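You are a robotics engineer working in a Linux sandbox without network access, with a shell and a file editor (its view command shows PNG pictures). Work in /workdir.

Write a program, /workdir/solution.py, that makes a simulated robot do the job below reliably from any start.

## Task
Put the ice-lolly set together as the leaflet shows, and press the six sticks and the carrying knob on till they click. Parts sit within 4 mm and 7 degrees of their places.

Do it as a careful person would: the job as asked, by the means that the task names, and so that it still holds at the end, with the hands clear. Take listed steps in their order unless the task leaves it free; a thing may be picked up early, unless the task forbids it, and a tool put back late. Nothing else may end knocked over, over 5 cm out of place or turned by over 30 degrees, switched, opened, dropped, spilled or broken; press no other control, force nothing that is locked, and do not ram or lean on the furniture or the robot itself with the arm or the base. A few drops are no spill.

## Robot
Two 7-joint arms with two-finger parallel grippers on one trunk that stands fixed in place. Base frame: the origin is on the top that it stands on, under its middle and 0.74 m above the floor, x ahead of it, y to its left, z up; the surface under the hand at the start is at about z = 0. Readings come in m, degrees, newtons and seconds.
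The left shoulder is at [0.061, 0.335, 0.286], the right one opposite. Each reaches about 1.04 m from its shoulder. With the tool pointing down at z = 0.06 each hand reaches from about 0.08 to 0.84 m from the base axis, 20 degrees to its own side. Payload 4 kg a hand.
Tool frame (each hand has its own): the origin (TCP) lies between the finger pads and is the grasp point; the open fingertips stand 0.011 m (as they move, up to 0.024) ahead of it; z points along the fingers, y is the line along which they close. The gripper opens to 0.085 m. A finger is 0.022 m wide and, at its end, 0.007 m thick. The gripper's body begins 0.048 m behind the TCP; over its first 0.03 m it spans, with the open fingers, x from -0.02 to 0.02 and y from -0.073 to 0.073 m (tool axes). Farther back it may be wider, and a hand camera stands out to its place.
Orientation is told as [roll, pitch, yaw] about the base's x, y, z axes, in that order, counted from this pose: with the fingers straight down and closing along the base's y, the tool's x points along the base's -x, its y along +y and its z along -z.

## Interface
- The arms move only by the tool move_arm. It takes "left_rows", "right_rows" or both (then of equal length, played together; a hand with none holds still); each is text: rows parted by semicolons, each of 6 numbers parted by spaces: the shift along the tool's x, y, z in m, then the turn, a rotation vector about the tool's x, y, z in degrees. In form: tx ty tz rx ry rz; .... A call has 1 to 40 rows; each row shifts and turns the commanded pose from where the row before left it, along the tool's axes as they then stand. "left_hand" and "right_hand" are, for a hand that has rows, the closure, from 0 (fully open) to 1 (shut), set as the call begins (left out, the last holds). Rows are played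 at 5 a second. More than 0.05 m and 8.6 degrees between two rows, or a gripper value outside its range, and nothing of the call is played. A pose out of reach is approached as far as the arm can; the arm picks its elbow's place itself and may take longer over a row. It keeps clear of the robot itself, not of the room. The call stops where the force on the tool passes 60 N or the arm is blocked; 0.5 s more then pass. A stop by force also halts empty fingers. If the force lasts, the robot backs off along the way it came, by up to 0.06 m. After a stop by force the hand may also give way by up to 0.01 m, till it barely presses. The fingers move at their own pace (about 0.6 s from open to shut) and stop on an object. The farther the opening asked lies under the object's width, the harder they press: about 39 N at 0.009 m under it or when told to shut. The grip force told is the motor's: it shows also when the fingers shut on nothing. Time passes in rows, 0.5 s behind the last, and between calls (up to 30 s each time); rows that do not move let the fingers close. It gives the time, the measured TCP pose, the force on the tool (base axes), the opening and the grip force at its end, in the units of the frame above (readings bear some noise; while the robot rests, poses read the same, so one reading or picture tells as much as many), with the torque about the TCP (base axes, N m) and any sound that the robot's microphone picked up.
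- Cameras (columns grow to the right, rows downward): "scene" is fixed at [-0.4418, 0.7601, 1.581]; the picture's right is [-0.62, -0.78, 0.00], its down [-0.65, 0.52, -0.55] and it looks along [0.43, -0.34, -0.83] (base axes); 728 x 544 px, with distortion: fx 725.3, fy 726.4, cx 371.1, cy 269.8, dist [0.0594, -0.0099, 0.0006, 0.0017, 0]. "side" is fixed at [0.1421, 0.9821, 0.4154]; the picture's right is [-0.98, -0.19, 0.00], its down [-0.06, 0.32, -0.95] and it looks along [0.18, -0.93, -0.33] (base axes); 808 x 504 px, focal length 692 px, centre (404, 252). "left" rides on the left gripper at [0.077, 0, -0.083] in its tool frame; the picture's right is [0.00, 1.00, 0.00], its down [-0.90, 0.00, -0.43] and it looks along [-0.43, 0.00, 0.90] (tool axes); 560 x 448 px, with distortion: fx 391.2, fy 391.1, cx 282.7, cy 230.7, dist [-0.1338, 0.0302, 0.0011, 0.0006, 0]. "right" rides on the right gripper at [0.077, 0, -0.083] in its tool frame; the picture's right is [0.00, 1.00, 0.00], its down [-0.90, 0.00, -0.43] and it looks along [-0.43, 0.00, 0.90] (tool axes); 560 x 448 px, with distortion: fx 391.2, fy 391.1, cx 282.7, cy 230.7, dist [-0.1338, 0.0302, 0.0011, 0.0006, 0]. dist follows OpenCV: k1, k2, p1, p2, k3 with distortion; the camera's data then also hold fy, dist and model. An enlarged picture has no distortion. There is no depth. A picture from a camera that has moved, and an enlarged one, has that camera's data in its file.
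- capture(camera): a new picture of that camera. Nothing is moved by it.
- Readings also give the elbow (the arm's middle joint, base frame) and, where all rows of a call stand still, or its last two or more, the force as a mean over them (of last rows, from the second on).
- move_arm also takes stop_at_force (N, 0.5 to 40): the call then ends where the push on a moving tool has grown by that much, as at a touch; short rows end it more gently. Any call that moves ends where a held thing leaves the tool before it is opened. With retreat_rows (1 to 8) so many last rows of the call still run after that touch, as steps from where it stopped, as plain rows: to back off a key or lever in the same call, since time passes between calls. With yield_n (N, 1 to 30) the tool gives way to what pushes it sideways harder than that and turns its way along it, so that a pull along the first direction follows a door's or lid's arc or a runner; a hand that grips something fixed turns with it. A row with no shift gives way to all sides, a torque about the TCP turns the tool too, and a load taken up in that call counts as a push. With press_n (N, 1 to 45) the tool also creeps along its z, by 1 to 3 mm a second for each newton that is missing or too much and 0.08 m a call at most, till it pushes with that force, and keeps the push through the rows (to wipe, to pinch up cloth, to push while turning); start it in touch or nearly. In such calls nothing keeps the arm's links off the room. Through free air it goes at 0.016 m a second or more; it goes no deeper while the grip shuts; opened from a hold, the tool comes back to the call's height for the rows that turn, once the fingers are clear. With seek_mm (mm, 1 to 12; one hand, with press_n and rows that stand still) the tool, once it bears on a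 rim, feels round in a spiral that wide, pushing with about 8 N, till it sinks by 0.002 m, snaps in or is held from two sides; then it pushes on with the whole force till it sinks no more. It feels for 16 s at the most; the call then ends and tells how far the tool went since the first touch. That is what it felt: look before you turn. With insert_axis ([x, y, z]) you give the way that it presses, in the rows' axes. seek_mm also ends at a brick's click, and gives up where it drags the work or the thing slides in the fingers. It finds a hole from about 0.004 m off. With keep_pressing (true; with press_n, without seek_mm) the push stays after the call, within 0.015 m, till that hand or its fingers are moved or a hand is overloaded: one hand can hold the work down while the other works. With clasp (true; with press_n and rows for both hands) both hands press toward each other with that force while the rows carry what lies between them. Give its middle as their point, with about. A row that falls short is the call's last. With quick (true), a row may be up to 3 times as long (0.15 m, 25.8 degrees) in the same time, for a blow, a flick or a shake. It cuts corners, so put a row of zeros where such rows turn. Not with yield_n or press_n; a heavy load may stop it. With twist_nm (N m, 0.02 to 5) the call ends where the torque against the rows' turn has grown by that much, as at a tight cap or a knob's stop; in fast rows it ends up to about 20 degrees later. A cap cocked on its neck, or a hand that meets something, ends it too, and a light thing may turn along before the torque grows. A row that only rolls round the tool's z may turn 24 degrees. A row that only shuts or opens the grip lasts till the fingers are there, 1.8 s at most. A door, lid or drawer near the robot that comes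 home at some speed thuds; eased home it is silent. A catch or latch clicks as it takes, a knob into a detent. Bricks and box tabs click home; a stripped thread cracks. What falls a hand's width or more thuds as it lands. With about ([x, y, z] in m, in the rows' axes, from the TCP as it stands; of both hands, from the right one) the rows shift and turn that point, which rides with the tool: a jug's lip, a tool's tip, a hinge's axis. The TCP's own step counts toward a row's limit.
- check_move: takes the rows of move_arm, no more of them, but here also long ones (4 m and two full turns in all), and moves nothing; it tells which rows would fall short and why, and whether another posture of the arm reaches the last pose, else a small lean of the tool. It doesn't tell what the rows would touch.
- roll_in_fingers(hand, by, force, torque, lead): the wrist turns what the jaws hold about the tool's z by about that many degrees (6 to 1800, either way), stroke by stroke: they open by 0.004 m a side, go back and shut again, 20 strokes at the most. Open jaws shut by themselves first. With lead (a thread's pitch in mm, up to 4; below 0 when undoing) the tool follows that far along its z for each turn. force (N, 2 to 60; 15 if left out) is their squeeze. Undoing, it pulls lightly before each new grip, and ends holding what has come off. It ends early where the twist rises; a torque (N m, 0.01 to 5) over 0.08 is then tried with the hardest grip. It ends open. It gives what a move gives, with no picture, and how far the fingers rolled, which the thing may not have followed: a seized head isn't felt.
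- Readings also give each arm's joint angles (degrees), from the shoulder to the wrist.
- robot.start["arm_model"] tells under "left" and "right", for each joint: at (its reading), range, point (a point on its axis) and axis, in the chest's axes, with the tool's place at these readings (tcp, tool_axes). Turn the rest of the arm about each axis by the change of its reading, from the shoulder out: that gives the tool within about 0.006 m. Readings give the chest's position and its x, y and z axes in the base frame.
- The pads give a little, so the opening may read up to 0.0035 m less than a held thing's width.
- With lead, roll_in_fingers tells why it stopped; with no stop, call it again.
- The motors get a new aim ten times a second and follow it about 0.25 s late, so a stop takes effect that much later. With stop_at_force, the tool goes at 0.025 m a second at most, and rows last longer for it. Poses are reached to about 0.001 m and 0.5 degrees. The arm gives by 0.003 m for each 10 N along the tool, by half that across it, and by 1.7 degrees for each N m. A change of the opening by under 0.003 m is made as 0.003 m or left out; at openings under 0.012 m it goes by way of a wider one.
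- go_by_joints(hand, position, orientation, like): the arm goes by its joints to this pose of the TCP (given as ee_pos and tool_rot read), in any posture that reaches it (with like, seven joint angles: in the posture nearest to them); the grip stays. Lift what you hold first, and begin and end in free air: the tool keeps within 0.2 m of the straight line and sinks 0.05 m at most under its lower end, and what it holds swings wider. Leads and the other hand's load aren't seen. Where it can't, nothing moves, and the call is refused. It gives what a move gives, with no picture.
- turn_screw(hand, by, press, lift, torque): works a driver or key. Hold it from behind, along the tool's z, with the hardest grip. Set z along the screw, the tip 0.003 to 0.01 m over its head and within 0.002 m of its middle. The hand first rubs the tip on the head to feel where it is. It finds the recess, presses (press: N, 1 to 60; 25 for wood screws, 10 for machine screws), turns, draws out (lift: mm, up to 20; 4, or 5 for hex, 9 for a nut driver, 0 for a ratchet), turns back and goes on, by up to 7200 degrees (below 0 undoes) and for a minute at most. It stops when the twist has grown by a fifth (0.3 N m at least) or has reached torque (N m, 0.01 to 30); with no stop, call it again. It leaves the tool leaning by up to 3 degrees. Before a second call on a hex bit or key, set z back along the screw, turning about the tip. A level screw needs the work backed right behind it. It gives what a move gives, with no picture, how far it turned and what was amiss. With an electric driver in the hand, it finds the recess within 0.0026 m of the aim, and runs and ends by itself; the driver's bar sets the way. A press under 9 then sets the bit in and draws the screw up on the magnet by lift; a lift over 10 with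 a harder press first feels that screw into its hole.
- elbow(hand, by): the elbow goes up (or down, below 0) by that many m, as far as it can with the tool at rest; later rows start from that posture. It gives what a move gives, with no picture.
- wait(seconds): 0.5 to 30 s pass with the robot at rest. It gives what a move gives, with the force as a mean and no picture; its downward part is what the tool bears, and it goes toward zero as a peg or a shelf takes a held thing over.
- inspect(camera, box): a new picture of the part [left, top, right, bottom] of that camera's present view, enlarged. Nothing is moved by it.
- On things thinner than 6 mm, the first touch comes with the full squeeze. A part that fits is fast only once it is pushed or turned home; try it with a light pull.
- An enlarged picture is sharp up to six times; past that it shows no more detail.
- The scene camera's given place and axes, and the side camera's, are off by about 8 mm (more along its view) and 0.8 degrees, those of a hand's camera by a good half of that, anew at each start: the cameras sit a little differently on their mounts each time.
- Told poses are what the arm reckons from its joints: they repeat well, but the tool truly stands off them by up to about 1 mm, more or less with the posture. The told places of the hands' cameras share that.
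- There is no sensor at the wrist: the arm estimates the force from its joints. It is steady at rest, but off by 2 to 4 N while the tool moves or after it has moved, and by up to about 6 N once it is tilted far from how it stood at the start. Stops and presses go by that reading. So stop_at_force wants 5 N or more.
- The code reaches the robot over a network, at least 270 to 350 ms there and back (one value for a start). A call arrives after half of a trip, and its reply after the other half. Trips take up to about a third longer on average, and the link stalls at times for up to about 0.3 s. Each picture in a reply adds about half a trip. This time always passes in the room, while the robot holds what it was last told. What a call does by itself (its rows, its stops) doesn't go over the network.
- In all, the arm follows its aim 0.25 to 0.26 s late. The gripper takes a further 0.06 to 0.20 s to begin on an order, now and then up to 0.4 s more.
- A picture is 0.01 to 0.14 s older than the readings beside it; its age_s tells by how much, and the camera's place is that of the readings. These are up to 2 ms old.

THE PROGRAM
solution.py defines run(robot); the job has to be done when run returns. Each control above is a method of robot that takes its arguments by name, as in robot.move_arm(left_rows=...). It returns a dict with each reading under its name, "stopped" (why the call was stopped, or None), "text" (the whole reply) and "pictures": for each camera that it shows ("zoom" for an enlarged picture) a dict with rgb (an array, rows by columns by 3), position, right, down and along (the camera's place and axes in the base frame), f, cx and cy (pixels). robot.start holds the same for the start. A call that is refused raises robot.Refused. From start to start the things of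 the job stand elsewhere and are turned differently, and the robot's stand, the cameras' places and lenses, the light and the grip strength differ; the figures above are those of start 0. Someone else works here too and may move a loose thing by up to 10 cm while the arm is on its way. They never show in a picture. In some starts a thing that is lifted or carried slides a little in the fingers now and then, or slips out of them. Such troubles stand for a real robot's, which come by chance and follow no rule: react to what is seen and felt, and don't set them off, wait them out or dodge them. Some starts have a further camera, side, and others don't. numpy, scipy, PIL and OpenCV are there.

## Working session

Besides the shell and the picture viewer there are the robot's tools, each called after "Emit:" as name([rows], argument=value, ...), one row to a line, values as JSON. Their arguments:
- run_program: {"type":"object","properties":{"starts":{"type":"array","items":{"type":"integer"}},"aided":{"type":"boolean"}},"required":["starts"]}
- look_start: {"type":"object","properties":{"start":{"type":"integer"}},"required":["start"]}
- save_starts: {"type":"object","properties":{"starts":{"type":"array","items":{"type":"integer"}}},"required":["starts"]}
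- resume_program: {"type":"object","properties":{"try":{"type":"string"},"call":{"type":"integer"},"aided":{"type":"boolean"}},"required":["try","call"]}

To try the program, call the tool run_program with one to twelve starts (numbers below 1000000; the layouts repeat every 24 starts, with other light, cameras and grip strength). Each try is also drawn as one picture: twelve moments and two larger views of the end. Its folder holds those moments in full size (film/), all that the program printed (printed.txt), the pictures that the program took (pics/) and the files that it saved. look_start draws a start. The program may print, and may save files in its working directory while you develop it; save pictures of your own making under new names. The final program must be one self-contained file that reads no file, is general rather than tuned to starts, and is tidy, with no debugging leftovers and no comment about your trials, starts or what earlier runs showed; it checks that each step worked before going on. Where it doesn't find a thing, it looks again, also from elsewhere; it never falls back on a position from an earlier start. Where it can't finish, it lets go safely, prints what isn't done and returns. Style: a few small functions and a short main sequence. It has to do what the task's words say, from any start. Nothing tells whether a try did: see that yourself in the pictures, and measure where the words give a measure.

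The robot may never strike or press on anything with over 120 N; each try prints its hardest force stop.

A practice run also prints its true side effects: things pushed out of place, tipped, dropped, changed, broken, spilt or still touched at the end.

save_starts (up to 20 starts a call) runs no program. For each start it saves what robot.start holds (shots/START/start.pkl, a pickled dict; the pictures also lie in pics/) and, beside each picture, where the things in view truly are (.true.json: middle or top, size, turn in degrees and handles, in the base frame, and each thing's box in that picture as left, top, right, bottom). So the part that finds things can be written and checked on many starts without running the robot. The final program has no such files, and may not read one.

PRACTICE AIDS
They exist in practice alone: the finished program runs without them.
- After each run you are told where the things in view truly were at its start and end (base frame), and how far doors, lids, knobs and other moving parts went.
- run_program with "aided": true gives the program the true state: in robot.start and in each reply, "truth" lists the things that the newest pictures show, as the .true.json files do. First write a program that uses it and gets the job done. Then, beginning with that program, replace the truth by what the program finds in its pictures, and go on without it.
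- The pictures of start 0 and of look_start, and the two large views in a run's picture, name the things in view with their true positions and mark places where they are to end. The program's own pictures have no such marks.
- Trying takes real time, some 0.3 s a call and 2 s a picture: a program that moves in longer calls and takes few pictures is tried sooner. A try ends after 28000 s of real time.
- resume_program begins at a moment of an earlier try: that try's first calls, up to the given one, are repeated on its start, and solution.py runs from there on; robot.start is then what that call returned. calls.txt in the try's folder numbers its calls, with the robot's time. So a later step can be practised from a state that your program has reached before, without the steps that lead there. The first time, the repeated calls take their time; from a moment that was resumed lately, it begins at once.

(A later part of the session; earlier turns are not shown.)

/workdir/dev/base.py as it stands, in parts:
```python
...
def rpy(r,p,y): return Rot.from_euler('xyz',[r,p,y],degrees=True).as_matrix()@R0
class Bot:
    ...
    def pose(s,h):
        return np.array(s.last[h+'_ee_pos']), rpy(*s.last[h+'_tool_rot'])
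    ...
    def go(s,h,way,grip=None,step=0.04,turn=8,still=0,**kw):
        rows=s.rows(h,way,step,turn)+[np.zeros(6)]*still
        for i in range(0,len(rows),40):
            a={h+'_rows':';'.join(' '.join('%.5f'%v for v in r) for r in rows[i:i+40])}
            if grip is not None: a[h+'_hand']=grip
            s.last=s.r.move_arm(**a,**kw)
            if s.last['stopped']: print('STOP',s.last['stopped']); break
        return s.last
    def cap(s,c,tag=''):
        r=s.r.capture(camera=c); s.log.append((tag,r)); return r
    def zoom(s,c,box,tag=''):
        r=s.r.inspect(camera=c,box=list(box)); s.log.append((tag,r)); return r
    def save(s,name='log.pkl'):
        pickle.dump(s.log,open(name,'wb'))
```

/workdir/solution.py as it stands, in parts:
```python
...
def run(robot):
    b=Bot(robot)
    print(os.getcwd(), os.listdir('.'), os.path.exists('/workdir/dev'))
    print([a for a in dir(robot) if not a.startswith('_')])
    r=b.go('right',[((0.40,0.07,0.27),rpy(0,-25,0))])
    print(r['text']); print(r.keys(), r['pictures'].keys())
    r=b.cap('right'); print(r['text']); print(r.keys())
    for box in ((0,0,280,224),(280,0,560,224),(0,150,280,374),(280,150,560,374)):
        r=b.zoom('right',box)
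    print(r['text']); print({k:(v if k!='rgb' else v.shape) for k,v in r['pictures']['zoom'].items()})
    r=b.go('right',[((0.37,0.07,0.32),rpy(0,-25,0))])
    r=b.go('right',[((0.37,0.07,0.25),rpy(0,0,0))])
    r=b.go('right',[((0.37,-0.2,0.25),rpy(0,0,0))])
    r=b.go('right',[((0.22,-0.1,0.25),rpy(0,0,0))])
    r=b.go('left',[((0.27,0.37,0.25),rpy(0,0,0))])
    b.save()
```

```bash
cd /workdir; ls -R runs/004_start0; cat runs/004_start0/calls.txt; python3 -c "
from PIL import Image
import glob
fs=sorted(glob.glob('runs/004_start0/pics/*zoom*.png'));print(fs)
W=Image.new('RGB',(1120,900))
for i,f in enumerate(fs[:4]): W.paste(Image.open(f),((i%2)*560,(i//2)*450))
W.rotate(180).save('v/a.png')
"
```

```text
runs/004_start0:
calls.txt
film
film.png
log.pkl
pics
printed.txt
solution.py

runs/004_start0/film:
00_0s.png
01_0s.png
02_7s.png
03_7s.png
04_7s.png
05_7s.png
06_15s.png
07_15s.png
08_15s.png
09_15s.png
10_15s.png
11_15s.png

runs/004_start0/pics:
000_left.json
000_left.png
000_right.json
000_right.png
000_scene.json
000_scene.png
000_side.json
000_side.png
002_right.json
002_right.png
003_zoom.json
003_zoom.png
004_zoom.json
004_zoom.png
005_zoom.json
005_zoom.png
006_zoom.json
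006_zoom.png
1 1.5 s move_arm
2 1.8 s capture
3 2.3 s inspect
4 2.8 s inspect
5 3.2 s inspect
6 3.6 s inspect
7 5.0 s move_arm
8 7.4 s move_arm
9 10.3 s move_arm
10 12.2 s move_arm
11 14.7 s move_arm
['runs/004_start0/pics/003_zoom.png', 'runs/004_start0/pics/004_zoom.png', 'runs/004_start0/pics/005_zoom.png', 'runs/004_start0/pics/006_zoom.png']
```

View /workdir/v/a.png

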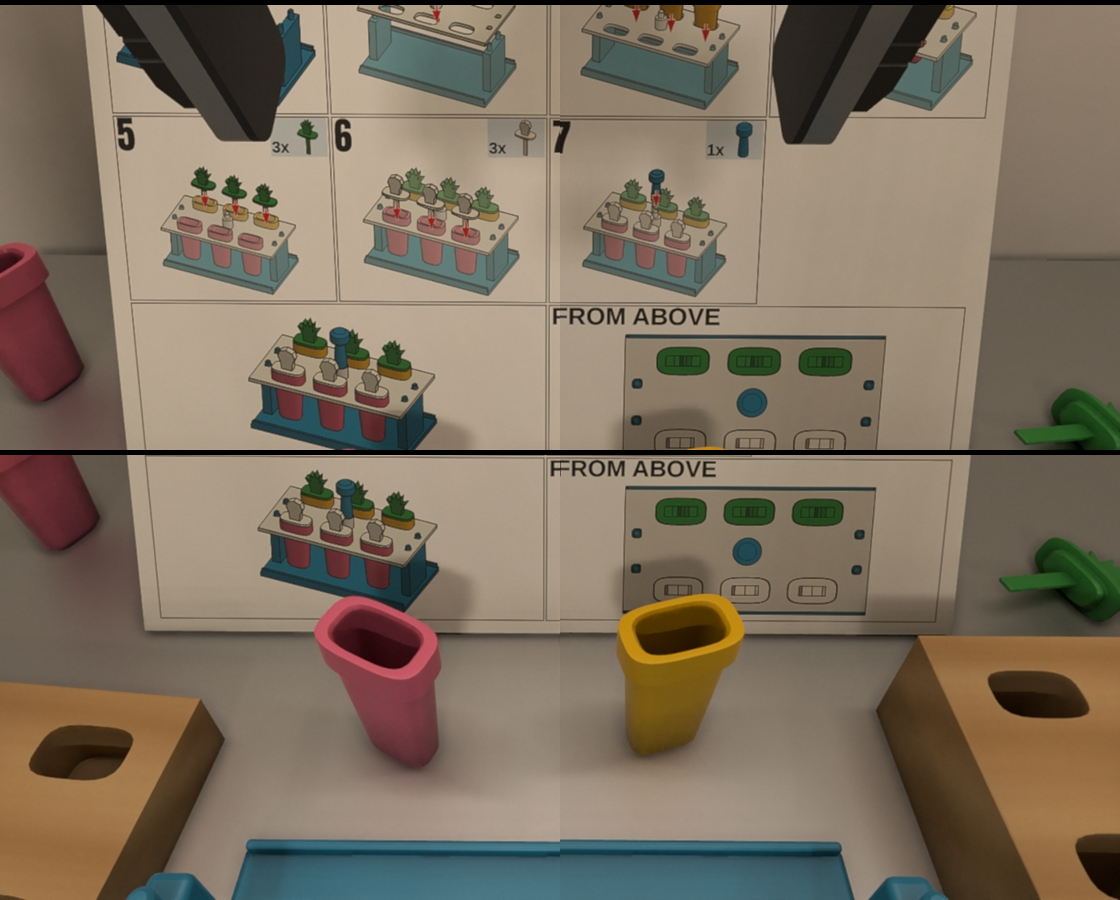

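View /workdir/runs/004_start0/film.png

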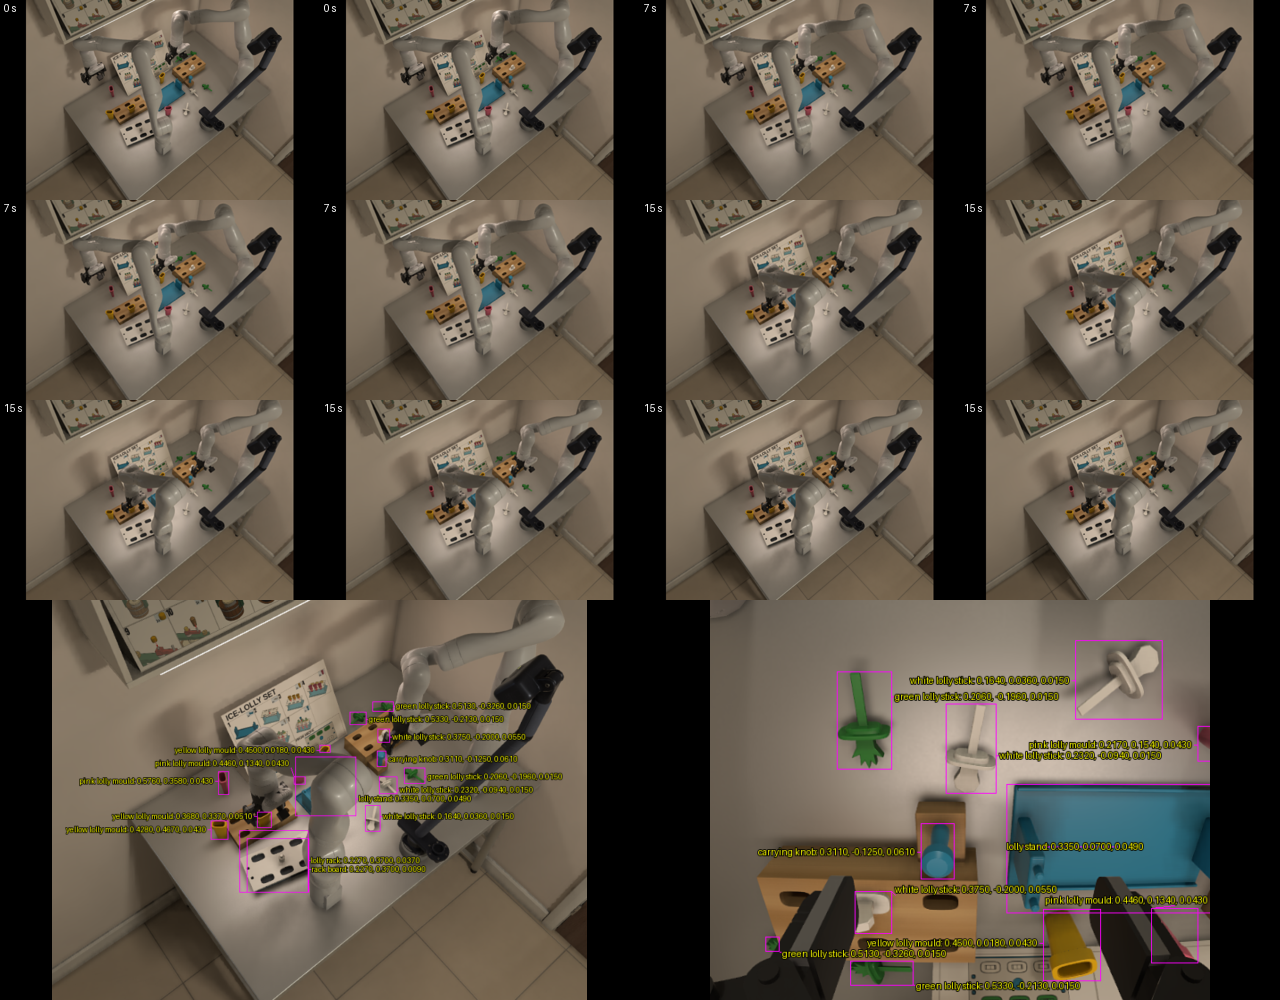

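```bash
cd /workdir; cat >> dev/base.py <<'E'
CAMP=np.array([0.077,0,-0.083]); CAMA=np.array([-0.431,0,0.9024])
def look(pt,dist,R):
    return (np.array(pt)-R@CAMA*dist-R@CAMP, R)
def proj(pic,P):
    P=np.atleast_2d(P)-pic['position']
    x=P@pic['right']/(P@pic['along']); y=P@pic['down']/(P@pic['along'])
    k=pic.get('dist',np.zeros(5)); r2=x*x+y*y; g=1+k[0]*r2+k[1]*r2*r2
    xd=x*g+2*k[2]*x*y+k[3]*(r2+2*x*x); yd=y*g+k[2]*(r2+2*y*y)+2*k[3]*x*y
    return np.c_[pic['f']*xd+pic['cx'],pic.get('fy',pic['f'])*yd+pic['cy']]
def shot(b,h,pt,size,tag):
    r=b.cap(h,tag); r['pose']=b.pose(h); pic=r['pictures'][h]
    zoomat(b,h,pic,pt,size,tag)
    return pic
def zoomat(b,h,pic,pt,size,tag):
    u=proj(pic,pt)[0]; d=np.linalg.norm(np.array(pt)-pic['position']); w=pic['f']*size/d/2
    box=[max(0,u[0]-w),max(0,u[1]-w*.8),min(560,u[0]+w),min(448,u[1]+w*.8)]
    try:
        z=b.zoom(h,[int(v) for v in box],tag+'_z'); z['pose']=b.pose(h)
    except Exception as e: print(e)
E
cat dev/base.py > solution.py; cat >> solution.py <<'E'
def run(robot):
    b=Bot(robot)
    h='right'
    # leaflet
    b.go(h,[((0.38,0.07,0.34),rpy(0,-35,0))])
    r=b.cap(h,'leaf')
    for box in ((120,130,280,258),(280,130,440,258),(120,200,280,328),(280,200,440,328)): b.zoom(h,box,'leaf')
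    b.go(h,[((0.43,0.07,0.22),rpy(0,-25,0))])
    pic=b.cap(h,'leaf')['pictures'][h]
    zoomat(b,h,pic,(0.545,-0.035,0.05),0.13,'above')
    zoomat(b,h,pic,(0.545,0.17,0.05),0.13,'final')
    b.go(h,[((0.36,0.07,0.25),rpy(0,0,0))])
    for tag,pt,size in (('green',(0.206,-0.196,0.015),0.13),('white',(0.232,-0.094,0.015),0.13)):
        for yaw,pitch,d in ((0,25,0.22),(0,-25,0.25),(90,-25,0.25),(-90,-20,0.25)):
            if yaw==0 and pitch<0: yaw=-45
            p,R=look(pt,d,rpy(0,0,yaw)@Rot.from_euler('y',pitch,degrees=True).as_matrix())
            p0,_=b.pose(h)
            b.go(h,[((p0[0],p0[1],0.25),b.pose(h)[1]),((p[0],p[1],0.25),R),(p,R)])
            print(tag,p,b.pose(h)[0],b.last['right_joint angles'])
            shot(b,h,pt,size,tag)
    b.save()
E
```

```text
(no output)
```

Emit:
run_program(starts=[0])

```text
start 0: the program ran to its end; ended at 50 s after 35 calls; force stops 0; side effects: none; picture: runs/005_start0/film.png
truly, at the start (base frame, m): lolly stand middle [0.335, 0.07, 0.049], turned -90.0 degrees; lolly rack middle [0.227, 0.37, 0.037], turned -104.0 degrees; pink lolly mould middle [0.446, 0.134, 0.043], turned 64.0 degrees; pink lolly mould middle [0.217, 0.154, 0.043], turned -117.0 degrees; pink lolly mould middle [0.576, 0.358, 0.043], turned 156.0 degrees; yellow lolly mould middle [0.368, 0.337, 0.051], turned -95.0 degrees; yellow lolly mould middle [0.428, 0.467, 0.043], turned -130.0 degrees; yellow lolly mould middle [0.45, 0.018, 0.043], turned 105.0 degrees; white lolly stick middle [0.375, -0.2, 0.055], turned -90.0 degrees; white lolly stick middle [0.164, 0.036, 0.015], turned -143.0 degrees; white lolly stick middle [0.232, -0.094, 0.015], turned 82.0 degrees; green lolly stick middle [0.513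, -0.326, 0.015], turned -14.0 degrees; green lolly stick middle [0.533, -0.213, 0.015], turned 15.0 degrees; green lolly stick middle [0.206, -0.196, 0.015], turned 90.0 degrees; carrying knob middle [0.311, -0.125, 0.061], turned -90.0 degrees; stick block middle [0.378, -0.2, 0.031], turned -90.0 degrees
truly, at the end (base frame, m): lolly stand middle [0.335, 0.07, 0.049], turned -90.0 degrees; lolly rack middle [0.227, 0.37, 0.037], turned -104.0 degrees; pink lolly mould middle [0.446, 0.134, 0.043], turned 64.0 degrees; pink lolly mould middle [0.217, 0.154, 0.043], turned -117.0 degrees; pink lolly mould middle [0.576, 0.358, 0.043], turned 156.0 degrees; yellow lolly mould middle [0.368, 0.337, 0.051], turned -95.0 degrees; yellow lolly mould middle [0.428, 0.467, 0.043], turned -130.0 degrees; yellow lolly mould middle [0.45, 0.018, 0.043], turned 105.0 degrees; white lolly stick middle [0.375, -0.2, 0.055], turned -90.0 degrees; white lolly stick middle [0.164, 0.036, 0.015], turned -143.0 degrees; white lolly stick middle [0.232, -0.094, 0.015], turned 82.0 degrees; green lolly stick middle [0.513, -0.326, 0.015], turned -14.0 degrees; green lolly stick middle [0.533, -0.213, 0.015], turned 15.0 degrees; green lolly stick middle [0.206, -0.196, 0.015], turned 90.0 degrees; carrying knob middle [0.311, -0.125, 0.061], turned -90.0 degrees; stick block middle [0.378, -0.2, 0.031], turned -90.0 degrees
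green [ 0.23867384 -0.196       0.12723498] [ 0.2381 -0.1967  0.1282] [15.3, 24.2, -10.1, 123.2, -7.7, 56.6, 160.1]
green [ 0.14367962 -0.13367962  0.13124398] [ 0.144  -0.1332  0.1318] [58.9, 25.0, -42.4, 130.5, 35.8, 59.5, 6.7]
STOP stopped in row 12 (right hand): the arm was blocked (upper arm on something outside); the commanded pose is now the measured one
green [ 0.206      -0.28413433  0.13124398] [ 0.1712 -0.1971  0.2487] [60.8, -26.0, -19.6, 139.9, 17.6, 57.0, 102.4]
green [ 0.206      -0.11833238  0.13848305] [ 0.2053 -0.1185  0.1389] [45.3, 24.3, -26.3, 119.5, 19.8, 59.6, 5.6]
white [ 0.26467384 -0.094       0.12723498] [ 0.2654 -0.093   0.1272] [11.4, 35.2, -34.2, 109.3, 2.2, 59.3, 134.8]
white [ 0.16967962 -0.03167962  0.13124398] [ 0.1695 -0.0327  0.1307] [78.2, 28.8, -12.8, 113.7, 27.6, 60.2, 26.0]
STOP stopped in row 23 (right hand): the arm was blocked (forearm on something outside); the commanded pose is now the measured one
white [ 0.232      -0.18213433  0.13124398] [ 0.2311 -0.1802  0.1797] [-18.4, 87.0, -148.9, 143.7, 54.9, 100.5, 136.4]
STOP stopped in row 2 (right hand): the arm was blocked (forearm on something outside); the commanded pose is now the measured one
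white [ 0.232      -0.01633238  0.13848305] [ 0.2248 -0.1746  0.1887] [-18.4, 86.4, -149.0, 142.4, 54.2, 99.0, 137.7]
```

```bash
cd /workdir; cat > dev/mont.py <<'E'
import sys,pickle,numpy as np
from PIL import Image,ImageDraw
def mont(ims,out,cols=3,scale=1,labels=None):
    ims=[Image.fromarray(i) if isinstance(i,np.ndarray) else i for i in ims]
    ims=[i.resize((int(i.width*scale),int(i.height*scale)),Image.LANCZOS) if scale!=1 else i for i in ims]
    w=max(i.width for i in ims);h=max(i.height for i in ims)
    W=Image.new('RGB',(w*min(cols,len(ims)),h*((len(ims)+cols-1)//cols)))
    for k,i in enumerate(ims):
        W.paste(i,((k%cols)*w,(k//cols)*h))
        if labels: ImageDraw.Draw(W).text(((k%cols)*w+3,(k//cols)*h+3),str(labels[k]),fill=(255,255,0))
    W.save(out)
def P(r): return list(r['pictures'].values())[0]
E
python3 -c "
import sys; sys.path.insert(0,'dev')
from mont import *
L=pickle.load(open('runs/005_start0/log.pkl','rb'))
print([t for t,_ in L])
mont([P(r)['rgb'][::-1,::-1] for t,r in L if t in('leaf','above','final') and 'zoom' in r['pictures']],'v/a.png',3)
mont([P(r)['rgb'] for t,r in L if t.endswith('_z')],'v/b.png',3)
"
```

```text
['leaf', 'leaf', 'leaf', 'leaf', 'leaf', 'leaf', 'above_z', 'final_z', 'green', 'green_z', 'green', 'green_z', 'green', 'green_z', 'green', 'green_z', 'white', 'white_z', 'white', 'white_z', 'white', 'white_z', 'white', 'white_z']
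```

View /workdir/v/a.png

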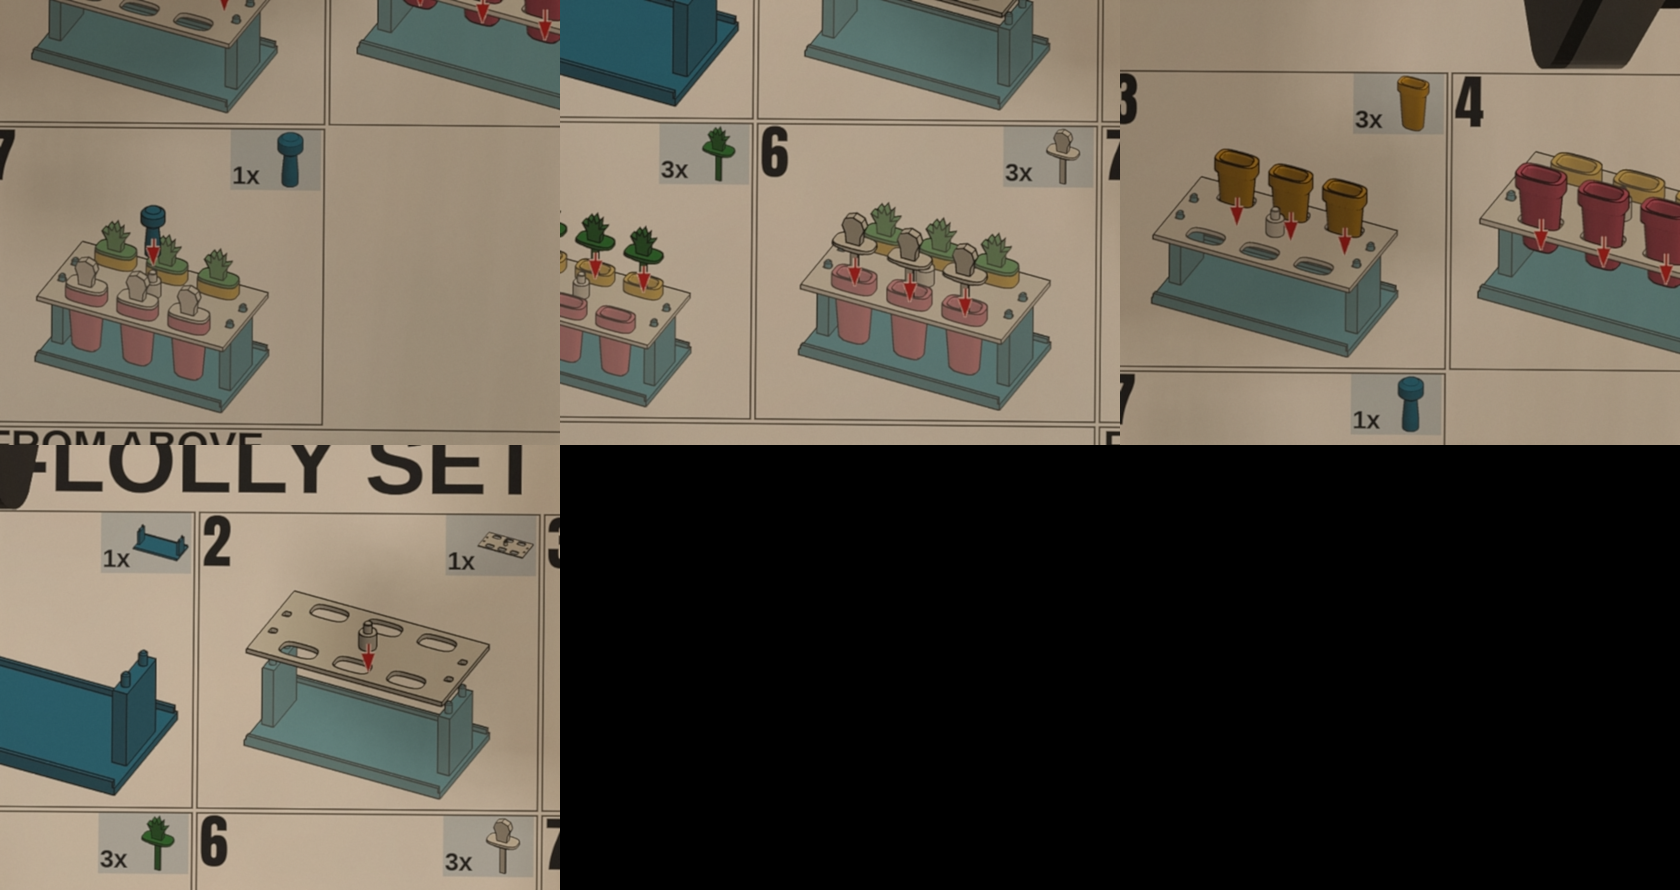

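View /workdir/v/b.png

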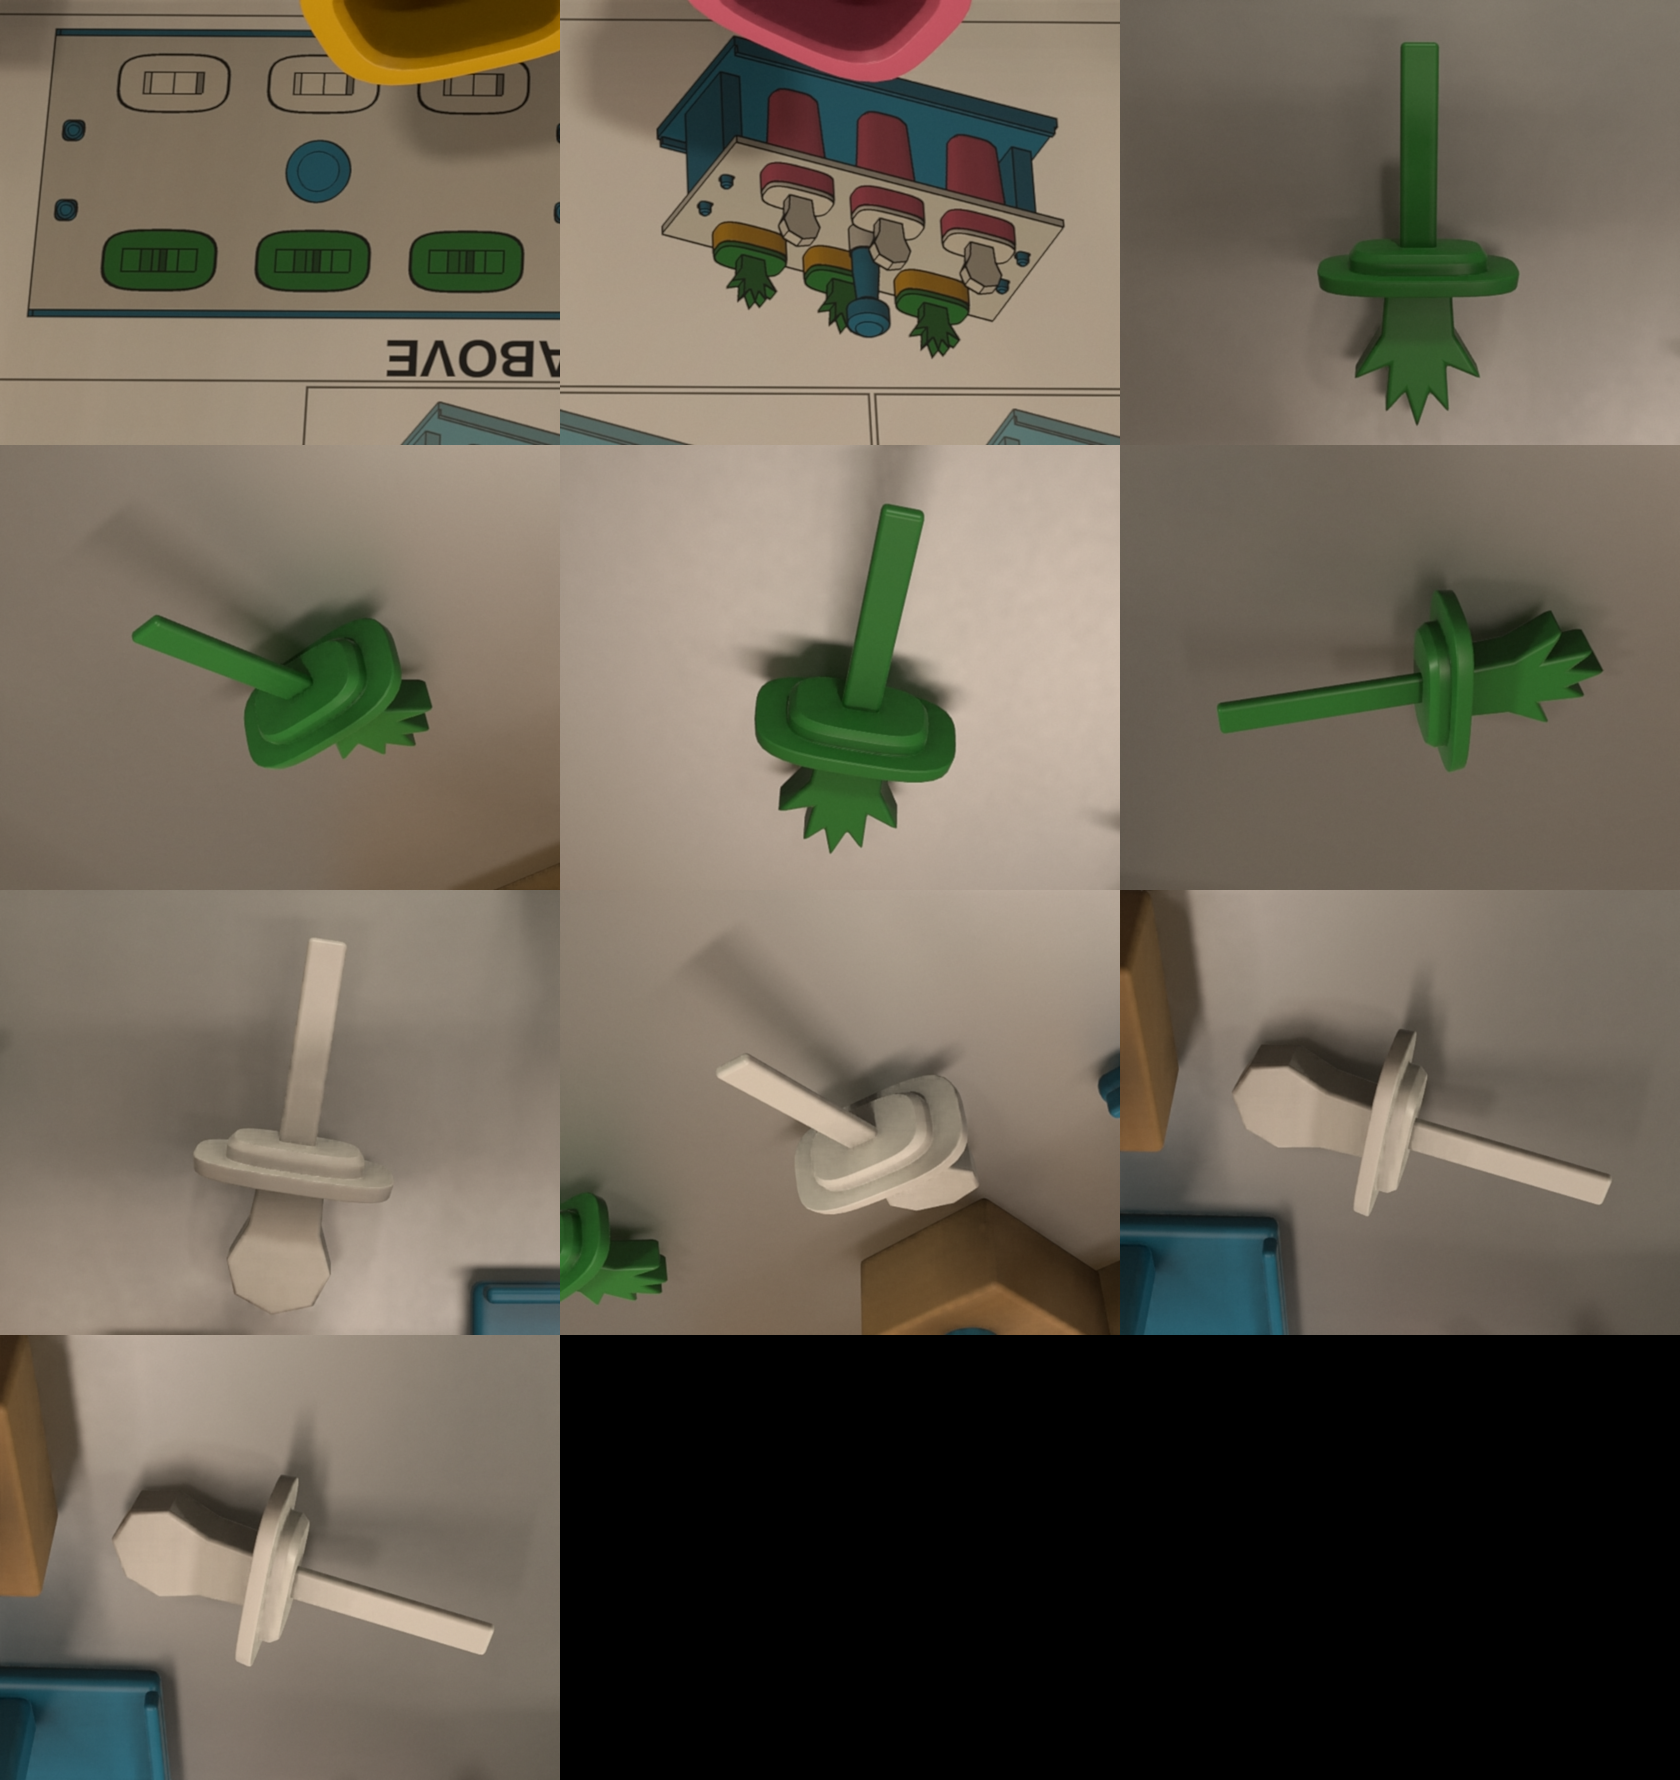

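View /workdir/runs/005_start0/film.png

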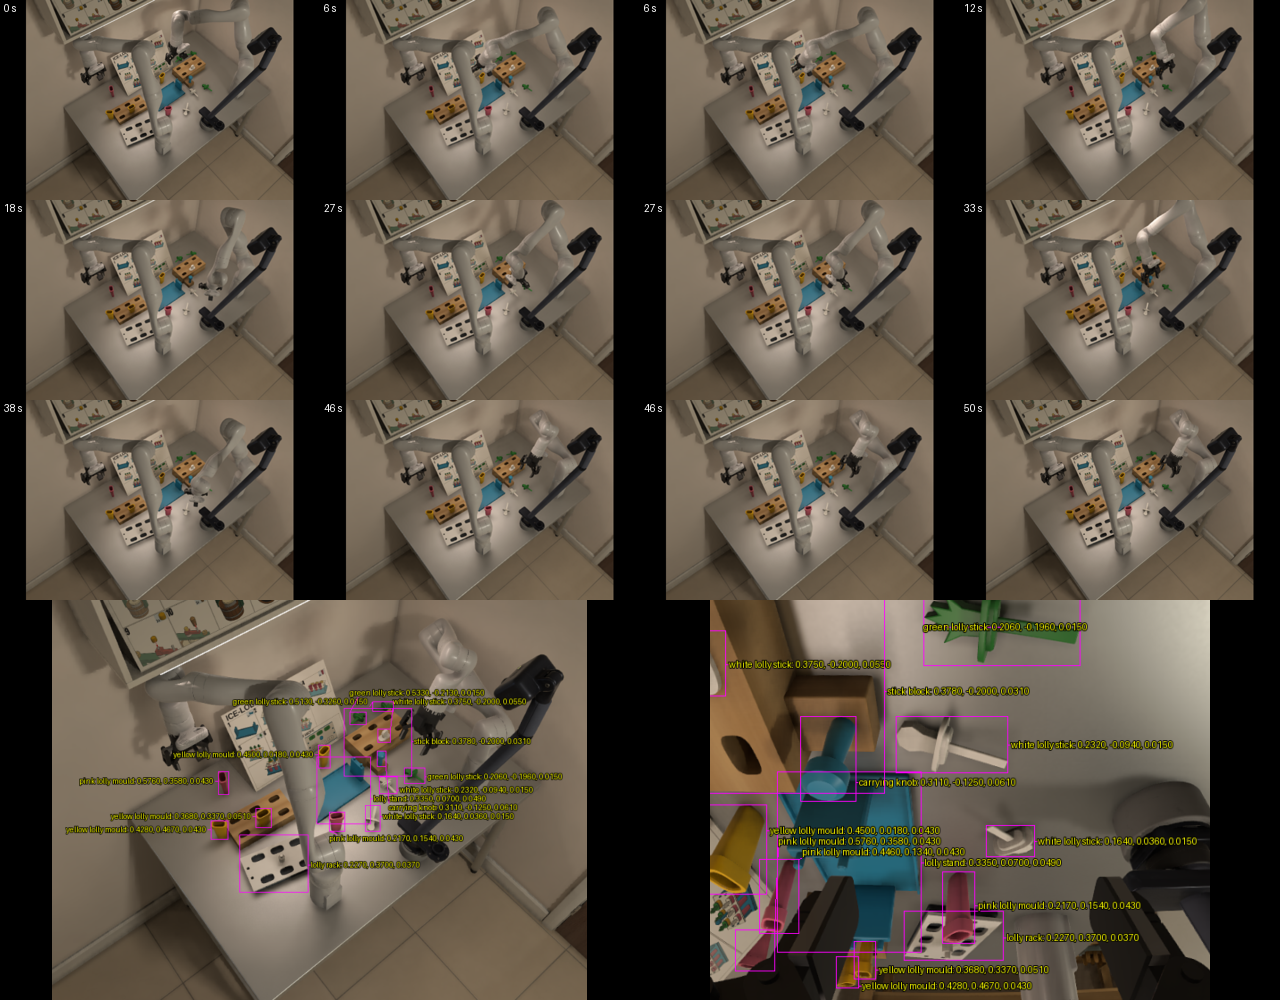

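```bash
cd /workdir; cat > dev/kin.py <<'E'
import numpy as np,pickle
from scipy.spatial.transform import Rotation as Rot
def fk(m,chest,q):
    R=np.eye(3);t=np.zeros(3);pts=[];ax=[]
    for a0,p,a,v in zip(m['at'],m['point'],m['axis'],q):
        p=np.array(p);a=np.array(a)/np.linalg.norm(a)
        pts.append(R@p+t+chest);ax.append(R@a)
        Q=Rot.from_rotvec(a*np.radians(v-a0)).as_matrix()
        t=t+R@(p-Q@p);R=R@Q
    return np.array(pts),np.array(ax),R@np.array(m['tcp'])+t+chest,R@np.array(m['tool_axes']).T
E
python3 -c "
import sys; sys.path.insert(0,'dev')
from kin import *
np.set_printoptions(precision=4,suppress=True)
for st in (0,1):
  s=pickle.load(open(f'shots/{st}/start.pkl','rb'));c=np.array(s['chest position'])
  for h in ('left','right'):
    p,a,t,R=fk(s['arm_model'][h],c,[0]*7);print(h);print(np.c_[p,a],t);print(R)
s=pickle.load(open('shots/0/start.pkl','rb'))
for q in ([60.8, -26.0, -19.6, 139.9, 17.6, 57.0, 102.4],[-18.4, 87.0, -148.9, 143.7, 54.9, 100.5, 136.4],[58.9, 25.0, -42.4, 130.5, 35.8, 59.5, 6.7]):
    p,a,t,R=fk(s['arm_model']['right'],c,q);print(p,t)
"
python3 -c "
import pickle,numpy as np,sys
sys.path.insert(0,'dev')
from mont import *
ims=[pickle.load(open(f'shots/{s}/start.pkl','rb'))['pictures']['scene']['rgb'] for s in (2,3,4,7,9,12)]
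mont(ims,'v/a.png',2)
"
```

```text
left
[[ 0.06    0.33    0.1574  0.      0.     -1.    ]
 [ 0.06    0.3354  0.2857 -0.      1.      0.    ]
 [ 0.06    0.3417  0.4962 -0.0001 -0.      1.    ]
 [ 0.0599  0.3354  0.7065  0.0001  1.     -0.    ]
 [ 0.0599  0.329   0.915  -0.0001  0.      1.    ]
 [ 0.0599  0.3288  1.0209 -0.      1.     -0.0001]
 [ 0.0598  0.3287  1.1884 -0.0002  0.      1.    ]] [0.0598 0.3287 1.3304]
[[-1.     -0.     -0.0002]
 [ 0.     -1.      0.    ]
 [-0.0002  0.      1.    ]]
right
[[ 0.06   -0.33    0.1574  0.      0.      1.    ]
 [ 0.06   -0.3354  0.2857  0.0001  1.      0.    ]
 [ 0.06   -0.3418  0.4961  0.     -0.     -1.    ]
 [ 0.06   -0.3354  0.7065  0.0001  1.      0.    ]
 [ 0.0599 -0.329   0.9149  0.0001  0.0001 -1.    ]
 [ 0.0599 -0.3288  1.0209  0.      1.      0.0001]
 [ 0.0599 -0.3287  1.1883  0.0001  0.0001 -1.    ]] [ 0.0599 -0.3287  1.3304]
[[-1.     -0.0001 -0.0001]
 [ 0.0001 -1.     -0.0001]
 [-0.0001 -0.0001  1.    ]]
left
[[ 0.0601  0.3301  0.1574  0.      0.     -1.    ]
 [ 0.0601  0.3355  0.2857 -0.      1.      0.    ]
 [ 0.0601  0.3418  0.4961 -0.0001 -0.      1.    ]
 [ 0.0601  0.3354  0.7065  0.0001  1.      0.    ]
 [ 0.0601  0.329   0.9149 -0.0002  0.      1.    ]
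 [ 0.06    0.3289  1.0207  0.0001  1.     -0.0001]
 [ 0.06    0.3288  1.1882 -0.0001  0.      1.    ]] [0.06   0.3288 1.3302]
[[-1.      0.     -0.0001]
 [-0.     -1.      0.    ]
 [-0.0001  0.      1.    ]]
right
[[ 0.0601 -0.3299  0.1574  0.      0.      1.    ]
 [ 0.0601 -0.3353  0.2857 -0.0001  1.      0.    ]
 [ 0.0601 -0.3416  0.4961 -0.0001 -0.     -1.    ]
 [ 0.0601 -0.3353  0.7065 -0.0001  1.      0.    ]
 [ 0.0601 -0.3289  0.9149 -0.0001  0.0001 -1.    ]
 [ 0.0601 -0.3287  1.0209 -0.0001  1.      0.0001]
 [ 0.0602 -0.3285  1.1884 -0.0001  0.0001 -1.    ]] [ 0.0602 -0.3285  1.3304]
[[-1.      0.      0.0001]
 [-0.     -1.     -0.0001]
 [ 0.0001 -0.0001  1.    ]]
[[ 0.0601 -0.3299  0.1574]
 [ 0.0648 -0.3325  0.2857]
 [ 0.0254 -0.4162  0.4748]
 [-0.0259 -0.4954  0.663 ]
 [ 0.0182 -0.312   0.5742]
 [ 0.0436 -0.2193  0.5295]
 [ 0.1127 -0.2073  0.3775]] [ 0.1715 -0.1972  0.2485]
[[ 0.0601 -0.3299  0.1574]
 [ 0.0584 -0.335   0.2857]
 [ 0.2558 -0.4074  0.2967]
 [ 0.4532 -0.4789  0.311 ]
 [ 0.3071 -0.3689  0.4111]
 [ 0.2336 -0.3104  0.4602]
 [ 0.2321 -0.2399  0.3084]] [ 0.231  -0.1799  0.1795]
[[ 0.0601 -0.3299  0.1574]
 [ 0.0647 -0.3327  0.2857]
 [ 0.1161 -0.2599  0.4764]
 [ 0.1559 -0.1847  0.6689]
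 [ 0.0836 -0.0885  0.4986]
 [ 0.0498 -0.0392  0.4111]
 [ 0.1009 -0.09    0.2599]] [ 0.1443 -0.133   0.1316]
```

View /workdir/v/a.png

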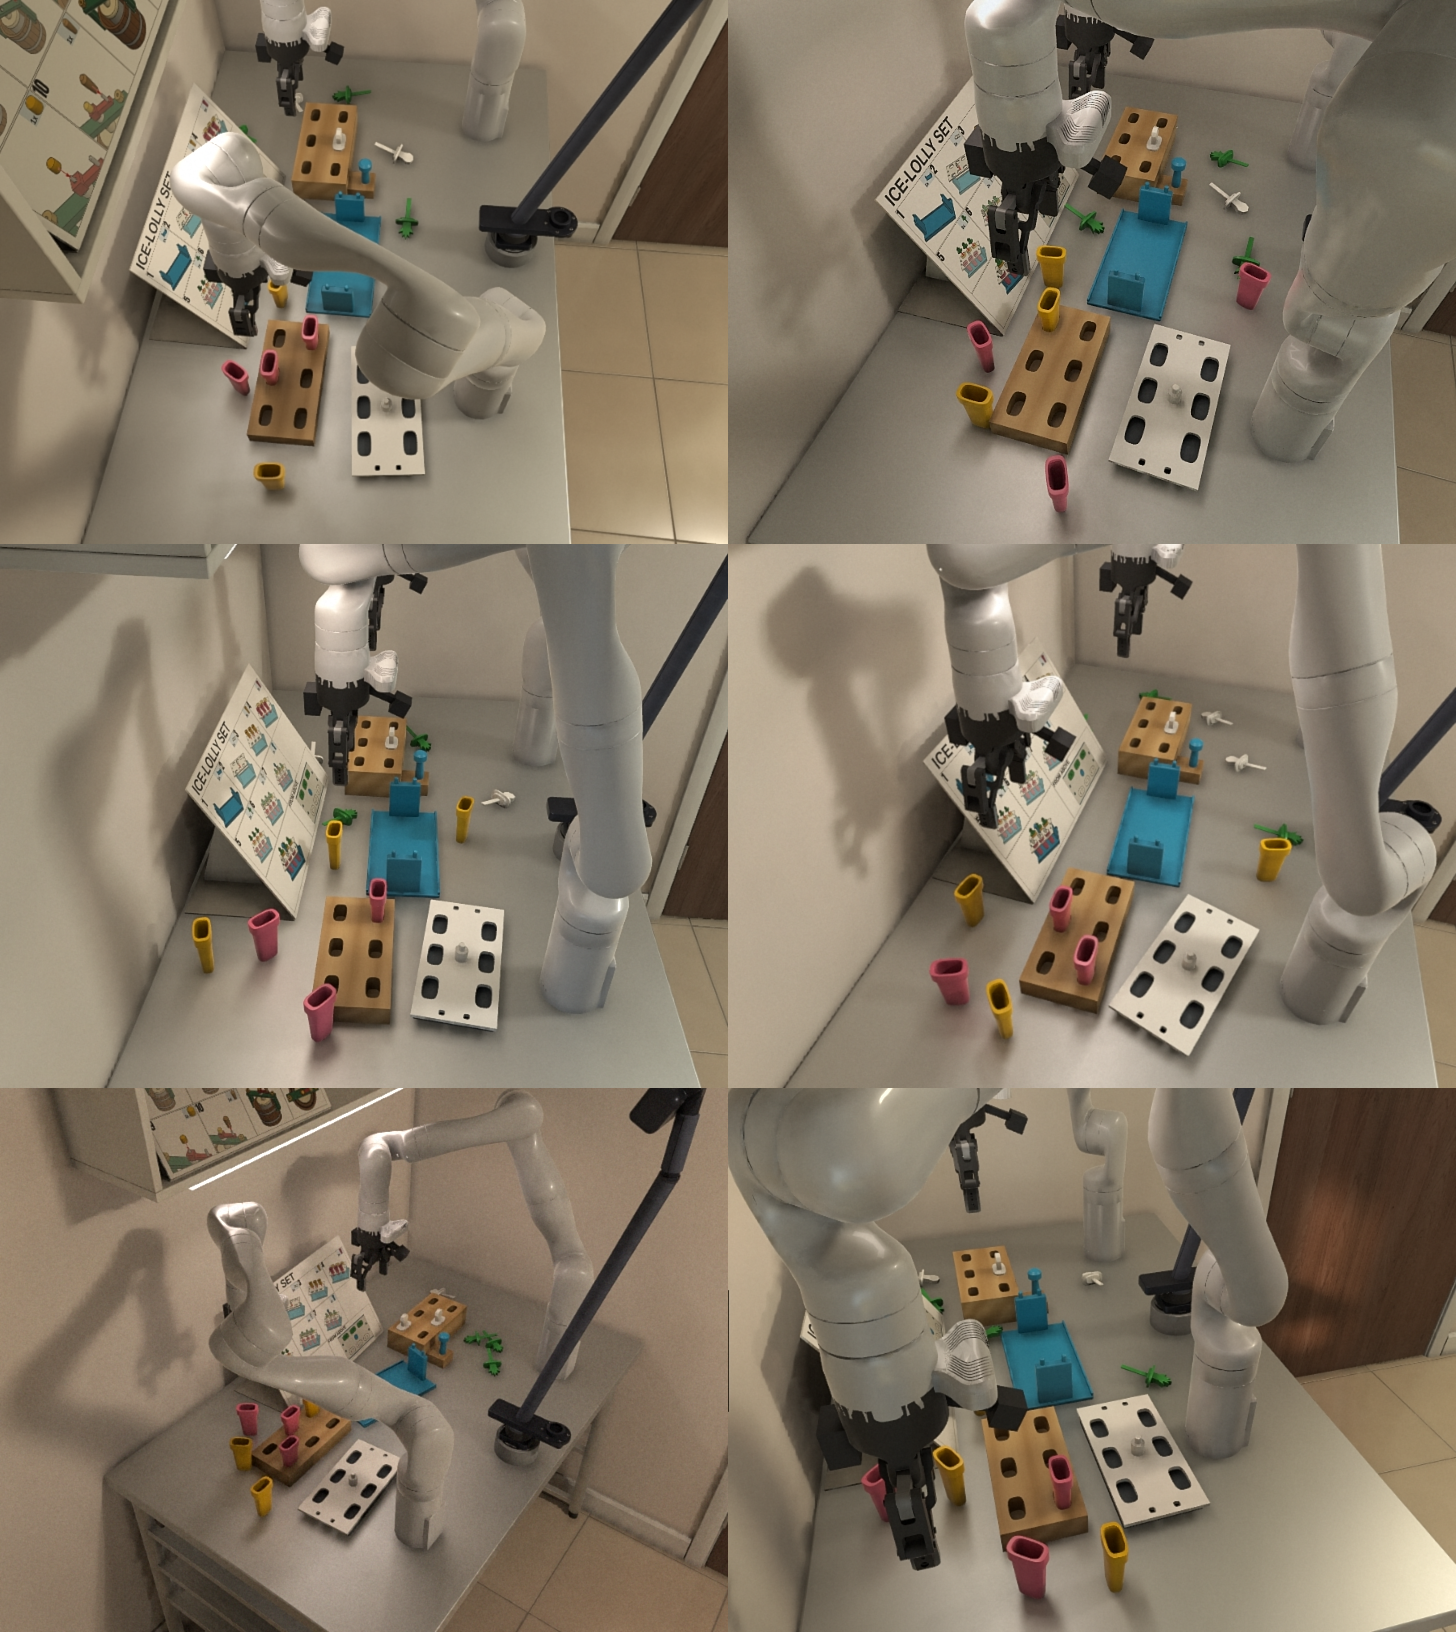

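```bash
cd /workdir; cat > dev/top.py <<'E'
import sys; sys.path.insert(0,'/workdir/dev')
from base import *
from mont import *
def top(pic,z=0,x=(-0.2,0.85),y=(-0.7,0.95),res=0.002,grid=0.1):
    xs=np.arange(x[1],x[0],-res); ys=np.arange(y[1],y[0],-res)
    X,Y=np.meshgrid(xs,ys,indexing='ij')
    uv=proj(pic,np.c_[X.ravel(),Y.ravel(),np.full(X.size,z)]).astype(np.float32).reshape(X.shape+(2,))
    im=cv2.remap(pic['rgb'],uv[...,0],uv[...,1],cv2.INTER_CUBIC)
    if grid:
        o=im.copy()
        for g in np.arange(np.ceil(x[0]/grid)*grid,x[1],grid):
            r=int(round((x[1]-g)/res)); cv2.line(o,(0,r),(im.shape[1],r),(0,255,255),1); cv2.putText(im,'%.3g'%round(g,4),(0,r),0,0.35,(255,255,0))
        for g in np.arange(np.ceil(y[0]/grid)*grid,y[1],grid):
            r=int(round((y[1]-g)/res)); cv2.line(o,(r,0),(r,im.shape[0]),(0,255,255),1); cv2.putText(im,'%.3g'%round(g,4),(r,10),0,0.35,(255,255,0))
        im=cv2.addWeighted(im,.75,o,.25,0)
    return im
if __name__=='__main__':
    ims=[];lab=[]
    for s,c in ((0,'scene'),(2,'scene'),(1,'scene'),(12,'scene'),(9,'scene'),(4,'scene')):
        ims.append(top(pickle.load(open(f'shots/{s}/start.pkl','rb'))['pictures'][c])); lab.append(s)
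    mont(ims,'v/a.png',2,labels=lab)
E
python3 dev/top.py
```

```text
(no output)
```

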